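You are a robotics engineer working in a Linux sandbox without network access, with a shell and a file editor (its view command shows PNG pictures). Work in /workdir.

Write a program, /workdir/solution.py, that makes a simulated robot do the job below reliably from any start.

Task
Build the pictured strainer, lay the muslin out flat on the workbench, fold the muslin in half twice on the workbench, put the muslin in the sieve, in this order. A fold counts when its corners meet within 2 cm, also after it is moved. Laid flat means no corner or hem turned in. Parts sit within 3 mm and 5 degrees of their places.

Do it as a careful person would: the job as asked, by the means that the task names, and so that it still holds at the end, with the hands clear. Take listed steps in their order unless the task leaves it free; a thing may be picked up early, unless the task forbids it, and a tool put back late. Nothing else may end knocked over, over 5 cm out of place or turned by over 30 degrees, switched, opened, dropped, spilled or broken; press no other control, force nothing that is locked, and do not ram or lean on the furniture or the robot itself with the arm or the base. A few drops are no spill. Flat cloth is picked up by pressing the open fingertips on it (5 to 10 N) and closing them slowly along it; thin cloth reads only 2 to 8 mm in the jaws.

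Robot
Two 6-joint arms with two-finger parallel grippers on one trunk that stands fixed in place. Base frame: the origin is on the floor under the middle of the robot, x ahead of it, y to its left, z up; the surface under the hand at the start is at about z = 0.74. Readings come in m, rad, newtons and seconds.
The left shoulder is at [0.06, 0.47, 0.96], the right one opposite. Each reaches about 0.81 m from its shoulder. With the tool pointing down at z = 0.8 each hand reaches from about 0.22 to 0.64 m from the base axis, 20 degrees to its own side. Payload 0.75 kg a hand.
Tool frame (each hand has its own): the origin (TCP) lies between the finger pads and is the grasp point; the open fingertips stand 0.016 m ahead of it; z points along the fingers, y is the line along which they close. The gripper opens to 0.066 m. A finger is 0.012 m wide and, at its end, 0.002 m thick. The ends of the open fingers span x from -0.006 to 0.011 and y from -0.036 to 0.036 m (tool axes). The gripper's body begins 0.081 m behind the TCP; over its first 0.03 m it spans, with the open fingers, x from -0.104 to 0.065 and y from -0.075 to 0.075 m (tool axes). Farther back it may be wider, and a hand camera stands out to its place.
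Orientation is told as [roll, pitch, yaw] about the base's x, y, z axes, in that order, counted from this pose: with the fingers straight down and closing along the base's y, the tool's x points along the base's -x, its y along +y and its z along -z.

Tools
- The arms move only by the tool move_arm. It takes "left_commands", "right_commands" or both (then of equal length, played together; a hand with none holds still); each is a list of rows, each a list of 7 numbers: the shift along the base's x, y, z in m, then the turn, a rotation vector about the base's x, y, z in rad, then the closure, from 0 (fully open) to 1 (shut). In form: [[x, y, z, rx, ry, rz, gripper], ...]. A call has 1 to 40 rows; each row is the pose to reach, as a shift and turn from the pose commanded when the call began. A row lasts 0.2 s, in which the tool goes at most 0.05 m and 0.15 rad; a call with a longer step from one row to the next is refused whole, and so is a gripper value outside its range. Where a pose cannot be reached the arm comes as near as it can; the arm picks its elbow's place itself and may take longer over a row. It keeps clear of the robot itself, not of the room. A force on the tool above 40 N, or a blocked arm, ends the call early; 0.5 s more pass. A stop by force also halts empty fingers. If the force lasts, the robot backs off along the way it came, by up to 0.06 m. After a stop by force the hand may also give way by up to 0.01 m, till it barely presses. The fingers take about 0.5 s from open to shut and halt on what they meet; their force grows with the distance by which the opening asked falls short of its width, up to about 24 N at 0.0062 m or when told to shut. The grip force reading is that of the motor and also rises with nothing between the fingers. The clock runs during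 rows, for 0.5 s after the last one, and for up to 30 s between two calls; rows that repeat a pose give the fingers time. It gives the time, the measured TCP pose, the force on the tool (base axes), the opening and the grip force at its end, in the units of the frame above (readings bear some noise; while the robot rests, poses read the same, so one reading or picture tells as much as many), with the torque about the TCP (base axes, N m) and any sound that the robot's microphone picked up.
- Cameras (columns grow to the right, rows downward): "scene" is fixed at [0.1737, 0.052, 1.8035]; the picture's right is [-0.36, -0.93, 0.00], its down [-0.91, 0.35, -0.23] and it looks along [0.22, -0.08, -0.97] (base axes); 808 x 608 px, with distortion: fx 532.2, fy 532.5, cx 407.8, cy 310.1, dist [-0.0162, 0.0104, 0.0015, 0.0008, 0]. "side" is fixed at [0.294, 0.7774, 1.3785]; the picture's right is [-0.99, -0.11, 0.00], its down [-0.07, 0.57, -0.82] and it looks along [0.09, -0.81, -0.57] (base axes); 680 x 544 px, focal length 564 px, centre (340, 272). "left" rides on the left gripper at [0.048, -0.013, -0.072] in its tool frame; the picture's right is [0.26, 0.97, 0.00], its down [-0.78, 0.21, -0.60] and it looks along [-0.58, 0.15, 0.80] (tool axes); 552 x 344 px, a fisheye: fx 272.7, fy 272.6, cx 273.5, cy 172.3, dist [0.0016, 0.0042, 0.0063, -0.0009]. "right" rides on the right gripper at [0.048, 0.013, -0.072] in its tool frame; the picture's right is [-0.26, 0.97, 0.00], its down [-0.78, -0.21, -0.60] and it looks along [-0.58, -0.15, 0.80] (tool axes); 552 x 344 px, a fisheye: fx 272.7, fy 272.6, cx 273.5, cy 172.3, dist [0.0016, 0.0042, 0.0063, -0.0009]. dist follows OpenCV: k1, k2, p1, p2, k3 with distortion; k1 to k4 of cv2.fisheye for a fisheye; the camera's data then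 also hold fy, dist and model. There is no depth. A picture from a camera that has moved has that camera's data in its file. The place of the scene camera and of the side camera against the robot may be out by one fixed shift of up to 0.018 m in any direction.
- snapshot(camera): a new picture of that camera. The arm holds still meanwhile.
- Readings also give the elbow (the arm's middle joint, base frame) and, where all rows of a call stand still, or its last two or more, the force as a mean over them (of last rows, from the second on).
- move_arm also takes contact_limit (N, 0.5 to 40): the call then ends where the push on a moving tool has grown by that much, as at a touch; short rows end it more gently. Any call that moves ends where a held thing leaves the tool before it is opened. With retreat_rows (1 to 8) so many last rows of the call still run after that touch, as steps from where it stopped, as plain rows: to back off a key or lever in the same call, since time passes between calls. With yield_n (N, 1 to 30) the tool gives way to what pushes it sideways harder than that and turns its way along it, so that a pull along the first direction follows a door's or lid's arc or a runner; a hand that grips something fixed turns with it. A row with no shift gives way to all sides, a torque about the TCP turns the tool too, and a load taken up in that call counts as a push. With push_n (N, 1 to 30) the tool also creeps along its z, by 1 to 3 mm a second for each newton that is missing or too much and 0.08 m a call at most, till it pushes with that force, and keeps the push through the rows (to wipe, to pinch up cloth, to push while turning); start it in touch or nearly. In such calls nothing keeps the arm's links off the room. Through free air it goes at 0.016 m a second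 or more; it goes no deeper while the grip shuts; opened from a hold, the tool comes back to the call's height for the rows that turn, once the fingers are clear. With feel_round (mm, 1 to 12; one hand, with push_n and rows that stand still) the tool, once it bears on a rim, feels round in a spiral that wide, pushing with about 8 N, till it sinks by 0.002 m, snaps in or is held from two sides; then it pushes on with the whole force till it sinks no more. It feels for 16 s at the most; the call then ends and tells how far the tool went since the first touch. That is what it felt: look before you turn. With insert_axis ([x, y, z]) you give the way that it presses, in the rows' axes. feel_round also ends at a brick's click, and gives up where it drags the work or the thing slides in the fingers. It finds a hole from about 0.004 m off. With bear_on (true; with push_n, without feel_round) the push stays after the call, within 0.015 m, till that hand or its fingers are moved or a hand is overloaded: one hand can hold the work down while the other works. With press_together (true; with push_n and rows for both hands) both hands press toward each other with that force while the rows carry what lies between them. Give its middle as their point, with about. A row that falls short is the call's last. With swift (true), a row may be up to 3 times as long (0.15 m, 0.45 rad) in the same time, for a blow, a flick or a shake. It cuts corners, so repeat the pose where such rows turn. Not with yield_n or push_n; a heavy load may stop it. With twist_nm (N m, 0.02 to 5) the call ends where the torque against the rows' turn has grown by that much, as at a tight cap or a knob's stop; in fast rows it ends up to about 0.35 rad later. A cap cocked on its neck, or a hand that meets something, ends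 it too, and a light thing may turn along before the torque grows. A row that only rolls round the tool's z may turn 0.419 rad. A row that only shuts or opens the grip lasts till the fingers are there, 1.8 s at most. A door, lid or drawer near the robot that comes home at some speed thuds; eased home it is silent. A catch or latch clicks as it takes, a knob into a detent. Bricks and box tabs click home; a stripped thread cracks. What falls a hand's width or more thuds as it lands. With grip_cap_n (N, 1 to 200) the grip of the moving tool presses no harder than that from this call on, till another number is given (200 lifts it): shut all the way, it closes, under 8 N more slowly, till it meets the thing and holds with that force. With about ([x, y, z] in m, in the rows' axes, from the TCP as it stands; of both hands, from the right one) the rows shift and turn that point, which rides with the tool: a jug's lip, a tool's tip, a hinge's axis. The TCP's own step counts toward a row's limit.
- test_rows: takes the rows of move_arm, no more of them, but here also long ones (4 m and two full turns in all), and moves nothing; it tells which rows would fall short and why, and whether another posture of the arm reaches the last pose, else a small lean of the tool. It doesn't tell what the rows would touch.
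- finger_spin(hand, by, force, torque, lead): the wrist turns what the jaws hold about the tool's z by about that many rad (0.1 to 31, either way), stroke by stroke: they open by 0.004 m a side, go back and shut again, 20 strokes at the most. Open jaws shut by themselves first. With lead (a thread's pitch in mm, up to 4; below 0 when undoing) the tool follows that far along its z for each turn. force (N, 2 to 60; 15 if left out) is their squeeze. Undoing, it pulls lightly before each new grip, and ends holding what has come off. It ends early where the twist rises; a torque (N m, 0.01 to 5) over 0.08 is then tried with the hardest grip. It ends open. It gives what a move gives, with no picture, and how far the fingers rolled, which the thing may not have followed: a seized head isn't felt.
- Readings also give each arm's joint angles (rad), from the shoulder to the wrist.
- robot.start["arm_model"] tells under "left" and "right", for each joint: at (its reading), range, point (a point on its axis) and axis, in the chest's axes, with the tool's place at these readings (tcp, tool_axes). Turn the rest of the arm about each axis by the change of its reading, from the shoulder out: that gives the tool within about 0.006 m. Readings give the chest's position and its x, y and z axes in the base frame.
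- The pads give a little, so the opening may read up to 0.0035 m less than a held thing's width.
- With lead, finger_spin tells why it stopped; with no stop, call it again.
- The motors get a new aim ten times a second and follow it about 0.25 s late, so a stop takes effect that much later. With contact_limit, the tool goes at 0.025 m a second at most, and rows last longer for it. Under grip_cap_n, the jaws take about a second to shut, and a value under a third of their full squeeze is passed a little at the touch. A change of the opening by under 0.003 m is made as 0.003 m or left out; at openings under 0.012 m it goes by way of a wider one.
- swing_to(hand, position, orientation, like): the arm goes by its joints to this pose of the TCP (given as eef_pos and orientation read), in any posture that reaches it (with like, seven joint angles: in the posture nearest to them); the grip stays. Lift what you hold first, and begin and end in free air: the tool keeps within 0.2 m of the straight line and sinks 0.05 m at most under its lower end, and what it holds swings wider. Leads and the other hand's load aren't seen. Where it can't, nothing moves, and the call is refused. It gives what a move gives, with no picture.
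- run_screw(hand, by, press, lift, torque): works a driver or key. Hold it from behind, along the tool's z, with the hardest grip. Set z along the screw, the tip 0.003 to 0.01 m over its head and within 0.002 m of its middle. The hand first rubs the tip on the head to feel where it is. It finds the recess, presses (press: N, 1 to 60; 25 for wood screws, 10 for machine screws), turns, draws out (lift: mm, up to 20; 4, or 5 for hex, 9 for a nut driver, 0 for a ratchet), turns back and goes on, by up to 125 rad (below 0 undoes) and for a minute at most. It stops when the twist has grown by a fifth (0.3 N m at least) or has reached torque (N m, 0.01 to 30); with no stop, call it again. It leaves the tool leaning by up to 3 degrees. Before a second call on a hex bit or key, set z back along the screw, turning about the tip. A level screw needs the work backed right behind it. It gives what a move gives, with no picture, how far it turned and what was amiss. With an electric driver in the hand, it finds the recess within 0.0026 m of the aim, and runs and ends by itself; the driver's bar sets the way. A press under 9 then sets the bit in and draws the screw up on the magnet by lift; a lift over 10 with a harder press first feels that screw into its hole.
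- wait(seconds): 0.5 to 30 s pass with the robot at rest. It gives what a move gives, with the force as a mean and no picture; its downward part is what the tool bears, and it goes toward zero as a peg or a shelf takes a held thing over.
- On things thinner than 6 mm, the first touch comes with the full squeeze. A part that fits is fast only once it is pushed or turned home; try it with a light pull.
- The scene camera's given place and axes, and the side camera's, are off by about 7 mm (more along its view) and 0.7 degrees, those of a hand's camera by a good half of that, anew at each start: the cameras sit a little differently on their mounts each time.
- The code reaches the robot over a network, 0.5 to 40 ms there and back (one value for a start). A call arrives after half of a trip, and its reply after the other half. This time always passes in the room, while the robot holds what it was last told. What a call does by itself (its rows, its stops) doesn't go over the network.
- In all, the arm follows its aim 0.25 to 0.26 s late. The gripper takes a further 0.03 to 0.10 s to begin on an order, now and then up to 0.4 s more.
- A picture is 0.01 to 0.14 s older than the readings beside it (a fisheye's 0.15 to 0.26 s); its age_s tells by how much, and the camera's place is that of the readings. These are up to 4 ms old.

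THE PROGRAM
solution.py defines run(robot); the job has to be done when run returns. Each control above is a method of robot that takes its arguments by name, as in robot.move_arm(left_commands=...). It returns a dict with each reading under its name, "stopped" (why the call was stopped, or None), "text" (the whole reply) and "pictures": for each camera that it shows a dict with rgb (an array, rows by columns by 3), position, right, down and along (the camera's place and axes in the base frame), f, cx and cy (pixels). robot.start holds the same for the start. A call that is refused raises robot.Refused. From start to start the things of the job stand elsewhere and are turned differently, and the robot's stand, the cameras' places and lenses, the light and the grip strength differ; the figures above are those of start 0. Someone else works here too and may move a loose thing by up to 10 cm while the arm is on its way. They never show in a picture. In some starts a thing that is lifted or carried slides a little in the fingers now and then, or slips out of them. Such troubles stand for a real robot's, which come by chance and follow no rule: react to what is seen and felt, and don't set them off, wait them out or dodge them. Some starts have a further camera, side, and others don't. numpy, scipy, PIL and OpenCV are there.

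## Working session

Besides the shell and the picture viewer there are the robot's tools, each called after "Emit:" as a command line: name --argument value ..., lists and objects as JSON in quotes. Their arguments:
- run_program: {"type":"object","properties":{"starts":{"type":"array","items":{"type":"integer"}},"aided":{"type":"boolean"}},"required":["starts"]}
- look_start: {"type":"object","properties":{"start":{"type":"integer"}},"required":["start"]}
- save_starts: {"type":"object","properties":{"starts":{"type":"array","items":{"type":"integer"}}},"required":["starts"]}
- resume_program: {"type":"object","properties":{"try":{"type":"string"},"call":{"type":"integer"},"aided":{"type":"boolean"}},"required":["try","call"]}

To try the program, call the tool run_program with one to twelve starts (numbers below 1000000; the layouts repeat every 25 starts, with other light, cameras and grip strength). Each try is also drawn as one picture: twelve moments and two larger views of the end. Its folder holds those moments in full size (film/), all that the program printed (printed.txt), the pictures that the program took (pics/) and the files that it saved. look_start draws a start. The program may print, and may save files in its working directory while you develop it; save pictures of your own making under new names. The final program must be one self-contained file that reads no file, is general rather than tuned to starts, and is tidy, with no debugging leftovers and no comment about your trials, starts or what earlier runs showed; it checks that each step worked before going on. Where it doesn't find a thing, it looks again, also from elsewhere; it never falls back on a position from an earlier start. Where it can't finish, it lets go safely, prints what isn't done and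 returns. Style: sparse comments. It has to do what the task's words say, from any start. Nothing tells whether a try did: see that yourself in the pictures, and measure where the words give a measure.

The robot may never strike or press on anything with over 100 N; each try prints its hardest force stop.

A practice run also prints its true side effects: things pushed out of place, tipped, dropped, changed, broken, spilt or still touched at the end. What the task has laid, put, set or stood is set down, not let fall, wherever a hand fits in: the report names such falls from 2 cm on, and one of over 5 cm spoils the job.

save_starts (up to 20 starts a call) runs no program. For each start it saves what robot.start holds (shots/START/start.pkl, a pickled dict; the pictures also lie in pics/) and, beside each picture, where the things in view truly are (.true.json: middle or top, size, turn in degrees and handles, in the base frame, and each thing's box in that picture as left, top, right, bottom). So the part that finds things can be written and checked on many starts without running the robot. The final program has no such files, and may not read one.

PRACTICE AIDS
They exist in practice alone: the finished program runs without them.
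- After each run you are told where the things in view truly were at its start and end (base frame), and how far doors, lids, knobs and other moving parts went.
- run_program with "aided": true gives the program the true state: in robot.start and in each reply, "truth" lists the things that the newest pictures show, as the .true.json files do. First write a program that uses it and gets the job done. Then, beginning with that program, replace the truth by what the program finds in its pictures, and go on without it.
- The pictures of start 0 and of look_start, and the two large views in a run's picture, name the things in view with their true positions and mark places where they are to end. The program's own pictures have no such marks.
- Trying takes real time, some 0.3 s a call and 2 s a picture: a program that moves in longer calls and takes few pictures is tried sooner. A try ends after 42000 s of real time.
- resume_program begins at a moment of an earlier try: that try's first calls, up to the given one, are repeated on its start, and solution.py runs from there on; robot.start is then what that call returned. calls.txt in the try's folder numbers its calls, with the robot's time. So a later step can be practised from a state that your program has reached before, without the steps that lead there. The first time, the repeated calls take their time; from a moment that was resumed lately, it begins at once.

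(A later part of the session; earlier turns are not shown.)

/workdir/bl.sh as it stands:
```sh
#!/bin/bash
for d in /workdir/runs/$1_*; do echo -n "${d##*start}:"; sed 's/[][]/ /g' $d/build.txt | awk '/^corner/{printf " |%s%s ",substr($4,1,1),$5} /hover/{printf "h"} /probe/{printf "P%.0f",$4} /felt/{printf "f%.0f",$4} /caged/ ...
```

```bash
cd /workdir && wc -l src/*.py && ./bl.sh 046 | tail -40
```

```text
   299 src/arm.py
    62 src/arm0.py
   160 src/base.py
   383 src/build.py
   124 src/calib.py
   140 src/cloth.py
   127 src/dev.py
   177 src/edges.py
    34 src/exp1.py
    33 src/exp10.py
    16 src/exp11.py
    67 src/exp12.py
    31 src/exp13.py
    25 src/exp14.py
    68 src/exp15.py
    85 src/exp16.py
     5 src/exp17.py
    26 src/exp18.py
    27 src/exp19.py
    24 src/exp2.py
    16 src/exp20.py
    14 src/exp21.py
    30 src/exp22.py
    18 src/exp3.py
    16 src/exp4.py
    13 src/exp5.py
    20 src/exp6.py
     9 src/exp7.py
    67 src/exp8.py
    37 src/exp9.py
   527 src/fold.py
   464 src/fold_gather.py
   192 src/fold_old.py
    54 src/job.py
   191 src/parts.py
   172 src/reach.py
  3753 total
0: |r0.46 hhhhhhhP15f1 ok0.9 |l0.28 hhhhP21f10f-1 ok0.9 |r0.16 hhP14f6f0 ok0.9 |l0.1 hhhhhhP13f1 ok0.9 R |Ss0.81 s0.52 wwww
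    end 0. 1. 135. 0 0.0 0.859 0.907 -0. -0. -0.5 0 0.1 1. -0.5 0 -1. 0. -0.5 0 -1. 1.1 -0.5 0 
FAIL Failure('the muslin does not lie flat') [('run', 2369), ('flatten', 2067)]
1: |r0.46 hhP14f3 ok0.9 |l0.64 hhhP15f0 ok1.0 |r0.22 hhhhhhhP22f22hhhhhhP14f4 ok0.9 |l0.1 hhhhhP15f-1 ok0.8 R |Ss0.92 s0.66 wwwwwww
    end 0. -1. 135. 0 0.0 0.859 0.907 -0.3 -1.5 -0.5 0 0.5 -0.4 -0.5 0 -1.5 0.3 -0.5 0 -0.6 0.5 -0.5 0 
   STOP 322.6 stroke<pinch<take<take_edge< in row 9 (left hand): the force on the tool 
   STOP 323.7 stroke<pinch<take<take_edge< in row 3 (left hand): the force on the tool 
   STOP 429.2 stroke<pinch<take<take_edge< in row 2 (left hand): the held thing left th
10: |l0.52 hhhhhhhP18f12f1 ok0.9 |l0.16 hhhhhhhP16f6f6 ok0.9 |l0.1 hhhhhP16f3 ok0.9 |l0.1 hhhhhhP15f5 ok0.8 R |Ss0.72 s0.55 wwwww
    end 1. 0. 135. 0 0.0 0.859 0.907 -0.5 -0.5 -0.5 0 1.5 0.5 -0.5 0 -1.5 0.5 -0.5 0 0.5 1.5 -0.5 0 
   STOP 396.5 stroke<pinch<take<take_edge< in row 2 (right hand): the held thing left t
FAIL Failure('the muslin does not lie flat') [('run', 2369), ('flatten', 2067)]
2: |l0.46 hhhhhhP15f2 ok0.9 |l0.22 hhhhP14f0 ok0.9 |l0.1 hhhhhhP15f-0 ok0.9 |l0.16 hhhhP14f3 ok0.8 R |Ss0.93 s0.39  R |Ss0.92 s0.48 wwww
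    end 1. 0.1 135. 0 0.0 0.859 0.907 0.3 -1. -0.5 0 1. 0.3 -0.5 0 -1. -0.3 -0.5 0 -0.3 1. -0.5 0 
   STOP 237.6 stroke<pinch<take<take_edge< in row 7 (left hand): the force on the tool 
   STOP 348.0 stroke<pinch<take<take_edge< in row 2 (left hand): the held thing left th
FAIL Failure('the muslin does not lie flat') [('run', 2369), ('flatten', 2067)]
4: |l0.52 hhhhhP16f6f2 ok0.5 R |l0.52 hhhhhhhP12f1 ok0.8 |l0.16  R R R R R R R R
FAIL a leg does not go into its socket
9: |r0.28 hhhhP11f-1 ok0.8 |l0.46 hhhhhhhP20f-0 ok0.9 |r0.16 hhhP14f1 ok0.9 |l0.1 hhhP15f2 ok0.9 R |Ss0.91 s0.64 wwwww
    end 0. -0. 135. 0 0.0 0.859 0.907 0.9 -0.6 -0.5 0 0.6 -0.1 -0.5 0 -0.6 -0.9 -0.5 0 -0.9 0.6 -0.5 0 
   STOP 318.7 stroke<pinch<take<take_edge< in row 2 (right hand): the held thing left t
   STOP 323.8 stroke<pinch<take<take_edge< in row 5 (right hand): the force on the tool
FAIL Failure('the muslin does not lie flat') [('run', 2369), ('flatten', 2067)]
```

```bash
cd /workdir && cat cl.sh && ./cl.sh 046 9 1 2 10 0 | cut -c1-200 | head -220
```

```text
#!/bin/bash
r=$1; shift
for s in "$@"; do echo "== $s"; grep -vE "STOP|SHORT" /workdir/runs/${r}_start$s/log.txt | sed -E 's/np.int64//g; s/ +/ /g; s/\[ /[/g; s/ (l|r) w([0-9.]+) h[0-9]+//g; s/tip\[([0-9]+) [0-9]+\]/t\1/g; s/\[True, True\]//; s/ drag//; s/ # /#/; s/^ //' | tr '\n' ';' | sed 's/;state/\nS/g'; echo; done
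== 9
built 223;home [-212 -142];strainer 0.72 [52 51] 0
S 241 0.21#80;[-12 169]
S 255 0.28#82;pinch H0 l2.1 t18 s1 r3.0 t49 s5#87;hang [232 206]
S 284 0.39#89;pinch H0 l2.3 t12 s-5 r1.7 t15 s5#94;hang [224 231]
S 309 0.44#96;pinch H0 l1.5 t8 s12 r0.0 t16 s5#101;pinch H1 r2.1 t19 s5#103;hang [223 229]
S 343 0.44#105;pinch H0 l2.1 t8 s1 r1.7 t16 s28#110;hang [218 228]
S 372 0.45#112;pinch H0 l1.9 t7 s-5 r2.1 t4 s5#117;hang [226 242]
S 397 0.46#119;pinch H0 l2.1 t15 s18 r2.3 t16 s11#124;hang [226 248]
S 425 0.45#126;pinch H0 l2.1 t15 s18 r1.9 t16 s5#131;hang [206 231]
S 454 0.43#133;[-5 10]
S 467 0.46#135;pinch H0 l2.7 t32 s-16 r2.3 t18 s28#140;hang [208 237]
S 496 0.46#142;pinch H0 l2.3 t32 s-5 r2.1 t21 s-18#147;hang [197 230]
S 522 0.46#149;pinch H0 l2.5 t23 s-5 r2.9 t18 s22#154;hang [198 235]
S 552 0.44#156;pinch H0 l2.7 t12 s-5 r2.3 t15 s-18#161;hang [201 227]
S 578 0.44#163;pinch H0 l8.0 t20 s-16 r2.5 t5 s5#168;hang [231 193];FAIL Failure('the muslin does not lie flat') [('run', 2369), ('flatten', 2067)];
== 1
built 257;home [-216 -142];strainer 0.66 [51 64] 2
S 275 0.22#95;[-49 119]
S 289 0.41#97;[-11 -4]
S 301 0.42#99;[-6 -2]
S 313 0.42#101;pinch H0 l1.7 t14 s18 r2.0 t6 s5#106;hang [218 249]
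S 342 0.88 53/39z13 42/37z1 0/3z1 5/5z7 at [-23 -14]#108;pinch H0 l2.0 t22 s108 r2.0 t9 s-5#112;B away;hang [228 251]
S 376 0.73 19/20z0 0/3z1 60/28z9 103/77z18 at [14 -15]#114;[-14 15]
S 387 0.79 14/23z1 0/4z1 49/16z11 92/73z20 at [5 1]#115;[-2 -1]
S 397 0.79 14/23z1 0/4z1 50/17z11 93/73z20 at [6 1]#116;[-3 -1]
S 407 0.79 14/23z1 0/3z1 49/17z11 92/72z20 at [5 0]#117;[-2 0]
S 418 0.79 16/24z1 0/3z1 48/15z10 90/69z20 at [1 -3]#118;pinch H0 l0.0 t13 s18 r1.7 t12 s5#122;SLIP
S 439 0.8 7/16z1 0/3z2 54/19z11 93/72z20 at [5 -4]#123;pinch H0 l2.0 t9 s18 r1.7 t15 s5#127;A ;hang [248 259]
S 465 0.94 8/16z2 0/3z1 43/40z1 7/4z16 at [-20 -3]#129;smooth l
S 478 0.94 8/17z1 0/3z1 42/39z1 7/3z16 at [-20 -2]#130;pinch H0 l2.0 t14 s7 r1.7 t3 s5#134;A ;hang [237 259]
S 505 0.93 22/24z1 0/5z6 18/26z0 19/14z19 at [-17 1]#136;smooth l;smooth r;smooth r;FAIL Failure('the muslin does not lie flat') [('run', 2369), ('flatten', 2067)];
== 2
built 227;home [-216 -238]
S 230 0.22#83;pinch H0 l1.9 t21 s-5 r1.6 t14 s5#88;hang [223 200]
S 258 0.94 13/7z12 14/8z6 0/8z1 3/5z10 at [6 9]#90;smooth l;smooth r
S 289 0.95 0/3z10 10/8z5 0/7z1 4/6z10 at [7 10]#91;pinch H0 l1.6 t16 s-5 r1.6 t12 s5#95;hang [237 264];half 1 [9 3] seen [41 34 9 -234] off [9 -6 3 -4]#97;hang [239 264];half 0 [21 0] seen [7 23 -14 -
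S 374 0.39#122;pinch H0 l2.4 t13 s-5 r8.6 t64 s5#127;hang [240 256]
S 399 0.5 88/72z2 130/281z7 89/124z4 11/3z1 at [35 69]#129;pinch H0 l2.2 t14 s-5 r1.9 t50 s5#134;hang [240 249]
S 426 0.52 86/54z1 129/298z1 87/117z12 3/3z1 at [28 59]#136;pinch H0 l1.6 t19 s-5 r8.1 t57 s-7#141;hang [225 254]
S 452 0.51 91/61z1 130/316z1 83/119z14 3/3z1 at [14 64]#143;pinch H0 l1.6 t5 s-5 r1.9 t64 s5#148;hang [225 228]
S 478 0.52 89/62z1 130/308z1 85/127z22 2/4z1 at [11 59]#150;pinch H0 l1.6 t12 s-5 r1.6 t67 s5#155;hang [224 222]
S 504 0.51 94/73z12 130/308z1 84/118z20 5/4z1 at [21 68]#157;pinch H0 l2.2 t15 s-5 r2.4 t63 s-12#162;hang [214 239]
S 530 0.52 91/60z12 130/293z1 81/121z25 0/4z1 at [-13 49]#164;pinch H0 l8.6 t9 s-5 r1.6 t68 s5#169;hang [212 261]
S 556 0.53 93/56z16 129/289z1 76/114z29 0/3z1 at [-7 48]#171;pinch H0 l2.2 t15 s-5 r1.9 t61 s5#176;hang [205 268]
S 582 0.53 91/58z12 128/286z1 78/125z23 0/3z1 at [-16 38]#178;pinch H0 l2.7 t12 s-5 r1.9 t60 s5#183;hang [199 267]
S 609 0.54 96/61z17 128/278z1 71/111z24 0/4z1 at [-28 46]#185;pinch H0 l1.9 t12 s-5 r1.9 t71 s5#190;hang [195 257]
S 634 0.54 94/53z16 127/270z1 74/119z13 0/3z1 at [-36 29]#192;pinch H0 l2.2 t17 s-5 r2.7 t74 s5#197;hang [197 245]
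S 660 0.52 98/50z13 129/274z1 77/117z25 0/2z1 at [-38 31]#199;pinch H0 l3.0 t3 s-5 r1.9 t72 s5#204;hang [190 244]
S 686 0.56 96/52z10 126/258z1 62/113z7 0/2z1 at [-34 33]#206;pinch H0 l3.0 t12 s-5 r0.3 t42 s-18#211;pinch H1 r1.6 t39 s-12#213;hang [190 250]
S 721 0.54 98/56z12 129/287z1 66/90z18 0/2z1 at [-24 41]#215;pinch H0 l2.4 t12 s-5 r1.9 t45 s5#220;hang [173 233];FAIL Failure('the muslin does not lie flat') [('run', 2369), ('flatten', 2067)];
== 10
built 235;home [-192 -182]
S 241 0.27#90;[-109 14]
S 256 0.5 112/214z1 99/113z5 23/4z1 63/51z1 at [74 161]#93;pinch H0 l2.2 t7 s-5 r1.9 t10 s5#98;hang [218 251]
S 284 0.95 14/9z4 10/6z3 0/10z1 10/25z16 at [-8 6]#101;smooth l;smooth r;smooth r
S 331 0.97 11/7z4 2/4z1 0/11z1 1/15z16 at [-10 8]#103;pinch H0 l1.9 t11 s-5 r1.6 t7 s5#107;hang [241 249];half 1 [1 0] seen [24 -1 29 -275] off [4 -6 -4 -1]#109;hang [240 250];half 0 [1 0] seen [5 -2 
S 425 0.49 33/10z1 7/7z4 125/265z1 126/174z1 at [4 11]#134;pinch H0 l1.9 t13 s-5 r1.9 t106 s5#140;hang [227 122]
S 455 0.56 76/25z1 122/235z8 70/109z1 10/17z19 at [4 31]#143;pinch H0 l1.9 t13 s-5 r1.8 t35 s5#149;hang [225 242]
S 486 0.48#152;pinch H0 l2.2 t13 s-5 r2.2 t32 s5#158;hang [230 237]
S 516 0.46#161;pinch H0 l2.2 t7 s-5 r1.9 t14 s5#167;hang [226 229]
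S 546 0.47#170;pinch H0 l2.1 t11 s7 r2.5 t18 s5#176;hang [223 229]
S 575 0.42#179;pinch H0 l1.9 t11 s-5 r2.1 t8 s5#185;hang [225 227]
S 606 0.45#188;pinch H0 l1.9 t13 s-5 r1.9 t8 s5#194;hang [219 233]
S 636 0.45#197;pinch H0 l1.9 t15 s-5 r1.9 t9 s5#203;hang [227 232]
S 667 0.45#206;pinch H0 l1.9 t10 s1 r1.9 t6 s5#212;hang [229 230]
S 697 0.44#215;pinch H0 l1.9 t14 s7 r1.9 t11 s5#221;hang [227 233]
S 728 0.42#224;pinch H0 l1.9 t16 s-5 r9.2 t13 s5#230;hang [229 240]
S 758 0.43#233;pinch H0 l1.9 t14 s-5 r1.9 t9 s5#239;hang [226 238]
S 788 0.42#242;pinch H0 l1.8 t7 s-5 r2.2 t9 s5#248;hang [225 237]
S 819 0.42#251;pinch H0 l1.9 t11 s1 r2.5 t8 s5#257;hang [227 231];FAIL Failure('the muslin does not lie flat') [('run', 2369), ('flatten', 2067)];
== 0
built 232;home [-204 -166];strainer 0.62 [50 56] 0
S 251 0.26#81;[-80 26]
S 263 0.4#83;pinch H0 l1.8 t16 s-5 r2.5 t26 s5#88;hang [217 205]
S 291 0.82 59/14z19 77/108z2 0/7z1 14/15z16 at [-3 8]#90;pinch H0 l2.2 t38 s108 r1.8 t14 s-5#94;B away;hang [235 251]
S 324 0.6 78/95z3 0/7z1 68/51z16 120/209z41 at [33 9]#96;[-4 -9]
S 333 0.6 76/94z3 0/8z1 69/54z16 119/209z41 at [33 3]#97;[-4 -3]
S 342 0.6 77/95z3 0/8z1 68/54z16 119/208z41 at [31 2]#98;[-3 -2]
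S 351 0.6 77/95z3 0/7z1 68/53z16 119/208z41 at [30 1]#99;[-2 -1]
S 360 0.6 77/95z3 0/8z1 68/54z16 119/208z41 at [29 0]#100;[-1 0]
S 369 0.6 77/95z3 0/8z1 68/54z16 119/208z41 at [29 0]#101;[-1 0]
S 379 0.6 77/96z3 0/7z1 68/53z16 119/208z41 at [29 0]#102;[-1 0]
S 389 0.6 77/96z3 0/7z1 67/53z16 119/208z41 at [28 0]#103;[0 0]
S 398 0.6 77/96z3 0/8z1 68/53z16 119/208z41 at [28 0]#104;[0 0]
S 407 0.6 77/95z3 0/8z1 68/53z16 119/208z41 at [29 0]#105;[0 0]
S 416 0.61 77/95z3 0/8z1 67/53z16 119/208z41 at [29 0]#106;[1 0];FAIL Failure('the muslin does not lie flat') [('run', 2369), ('flatten', 2067)];
```

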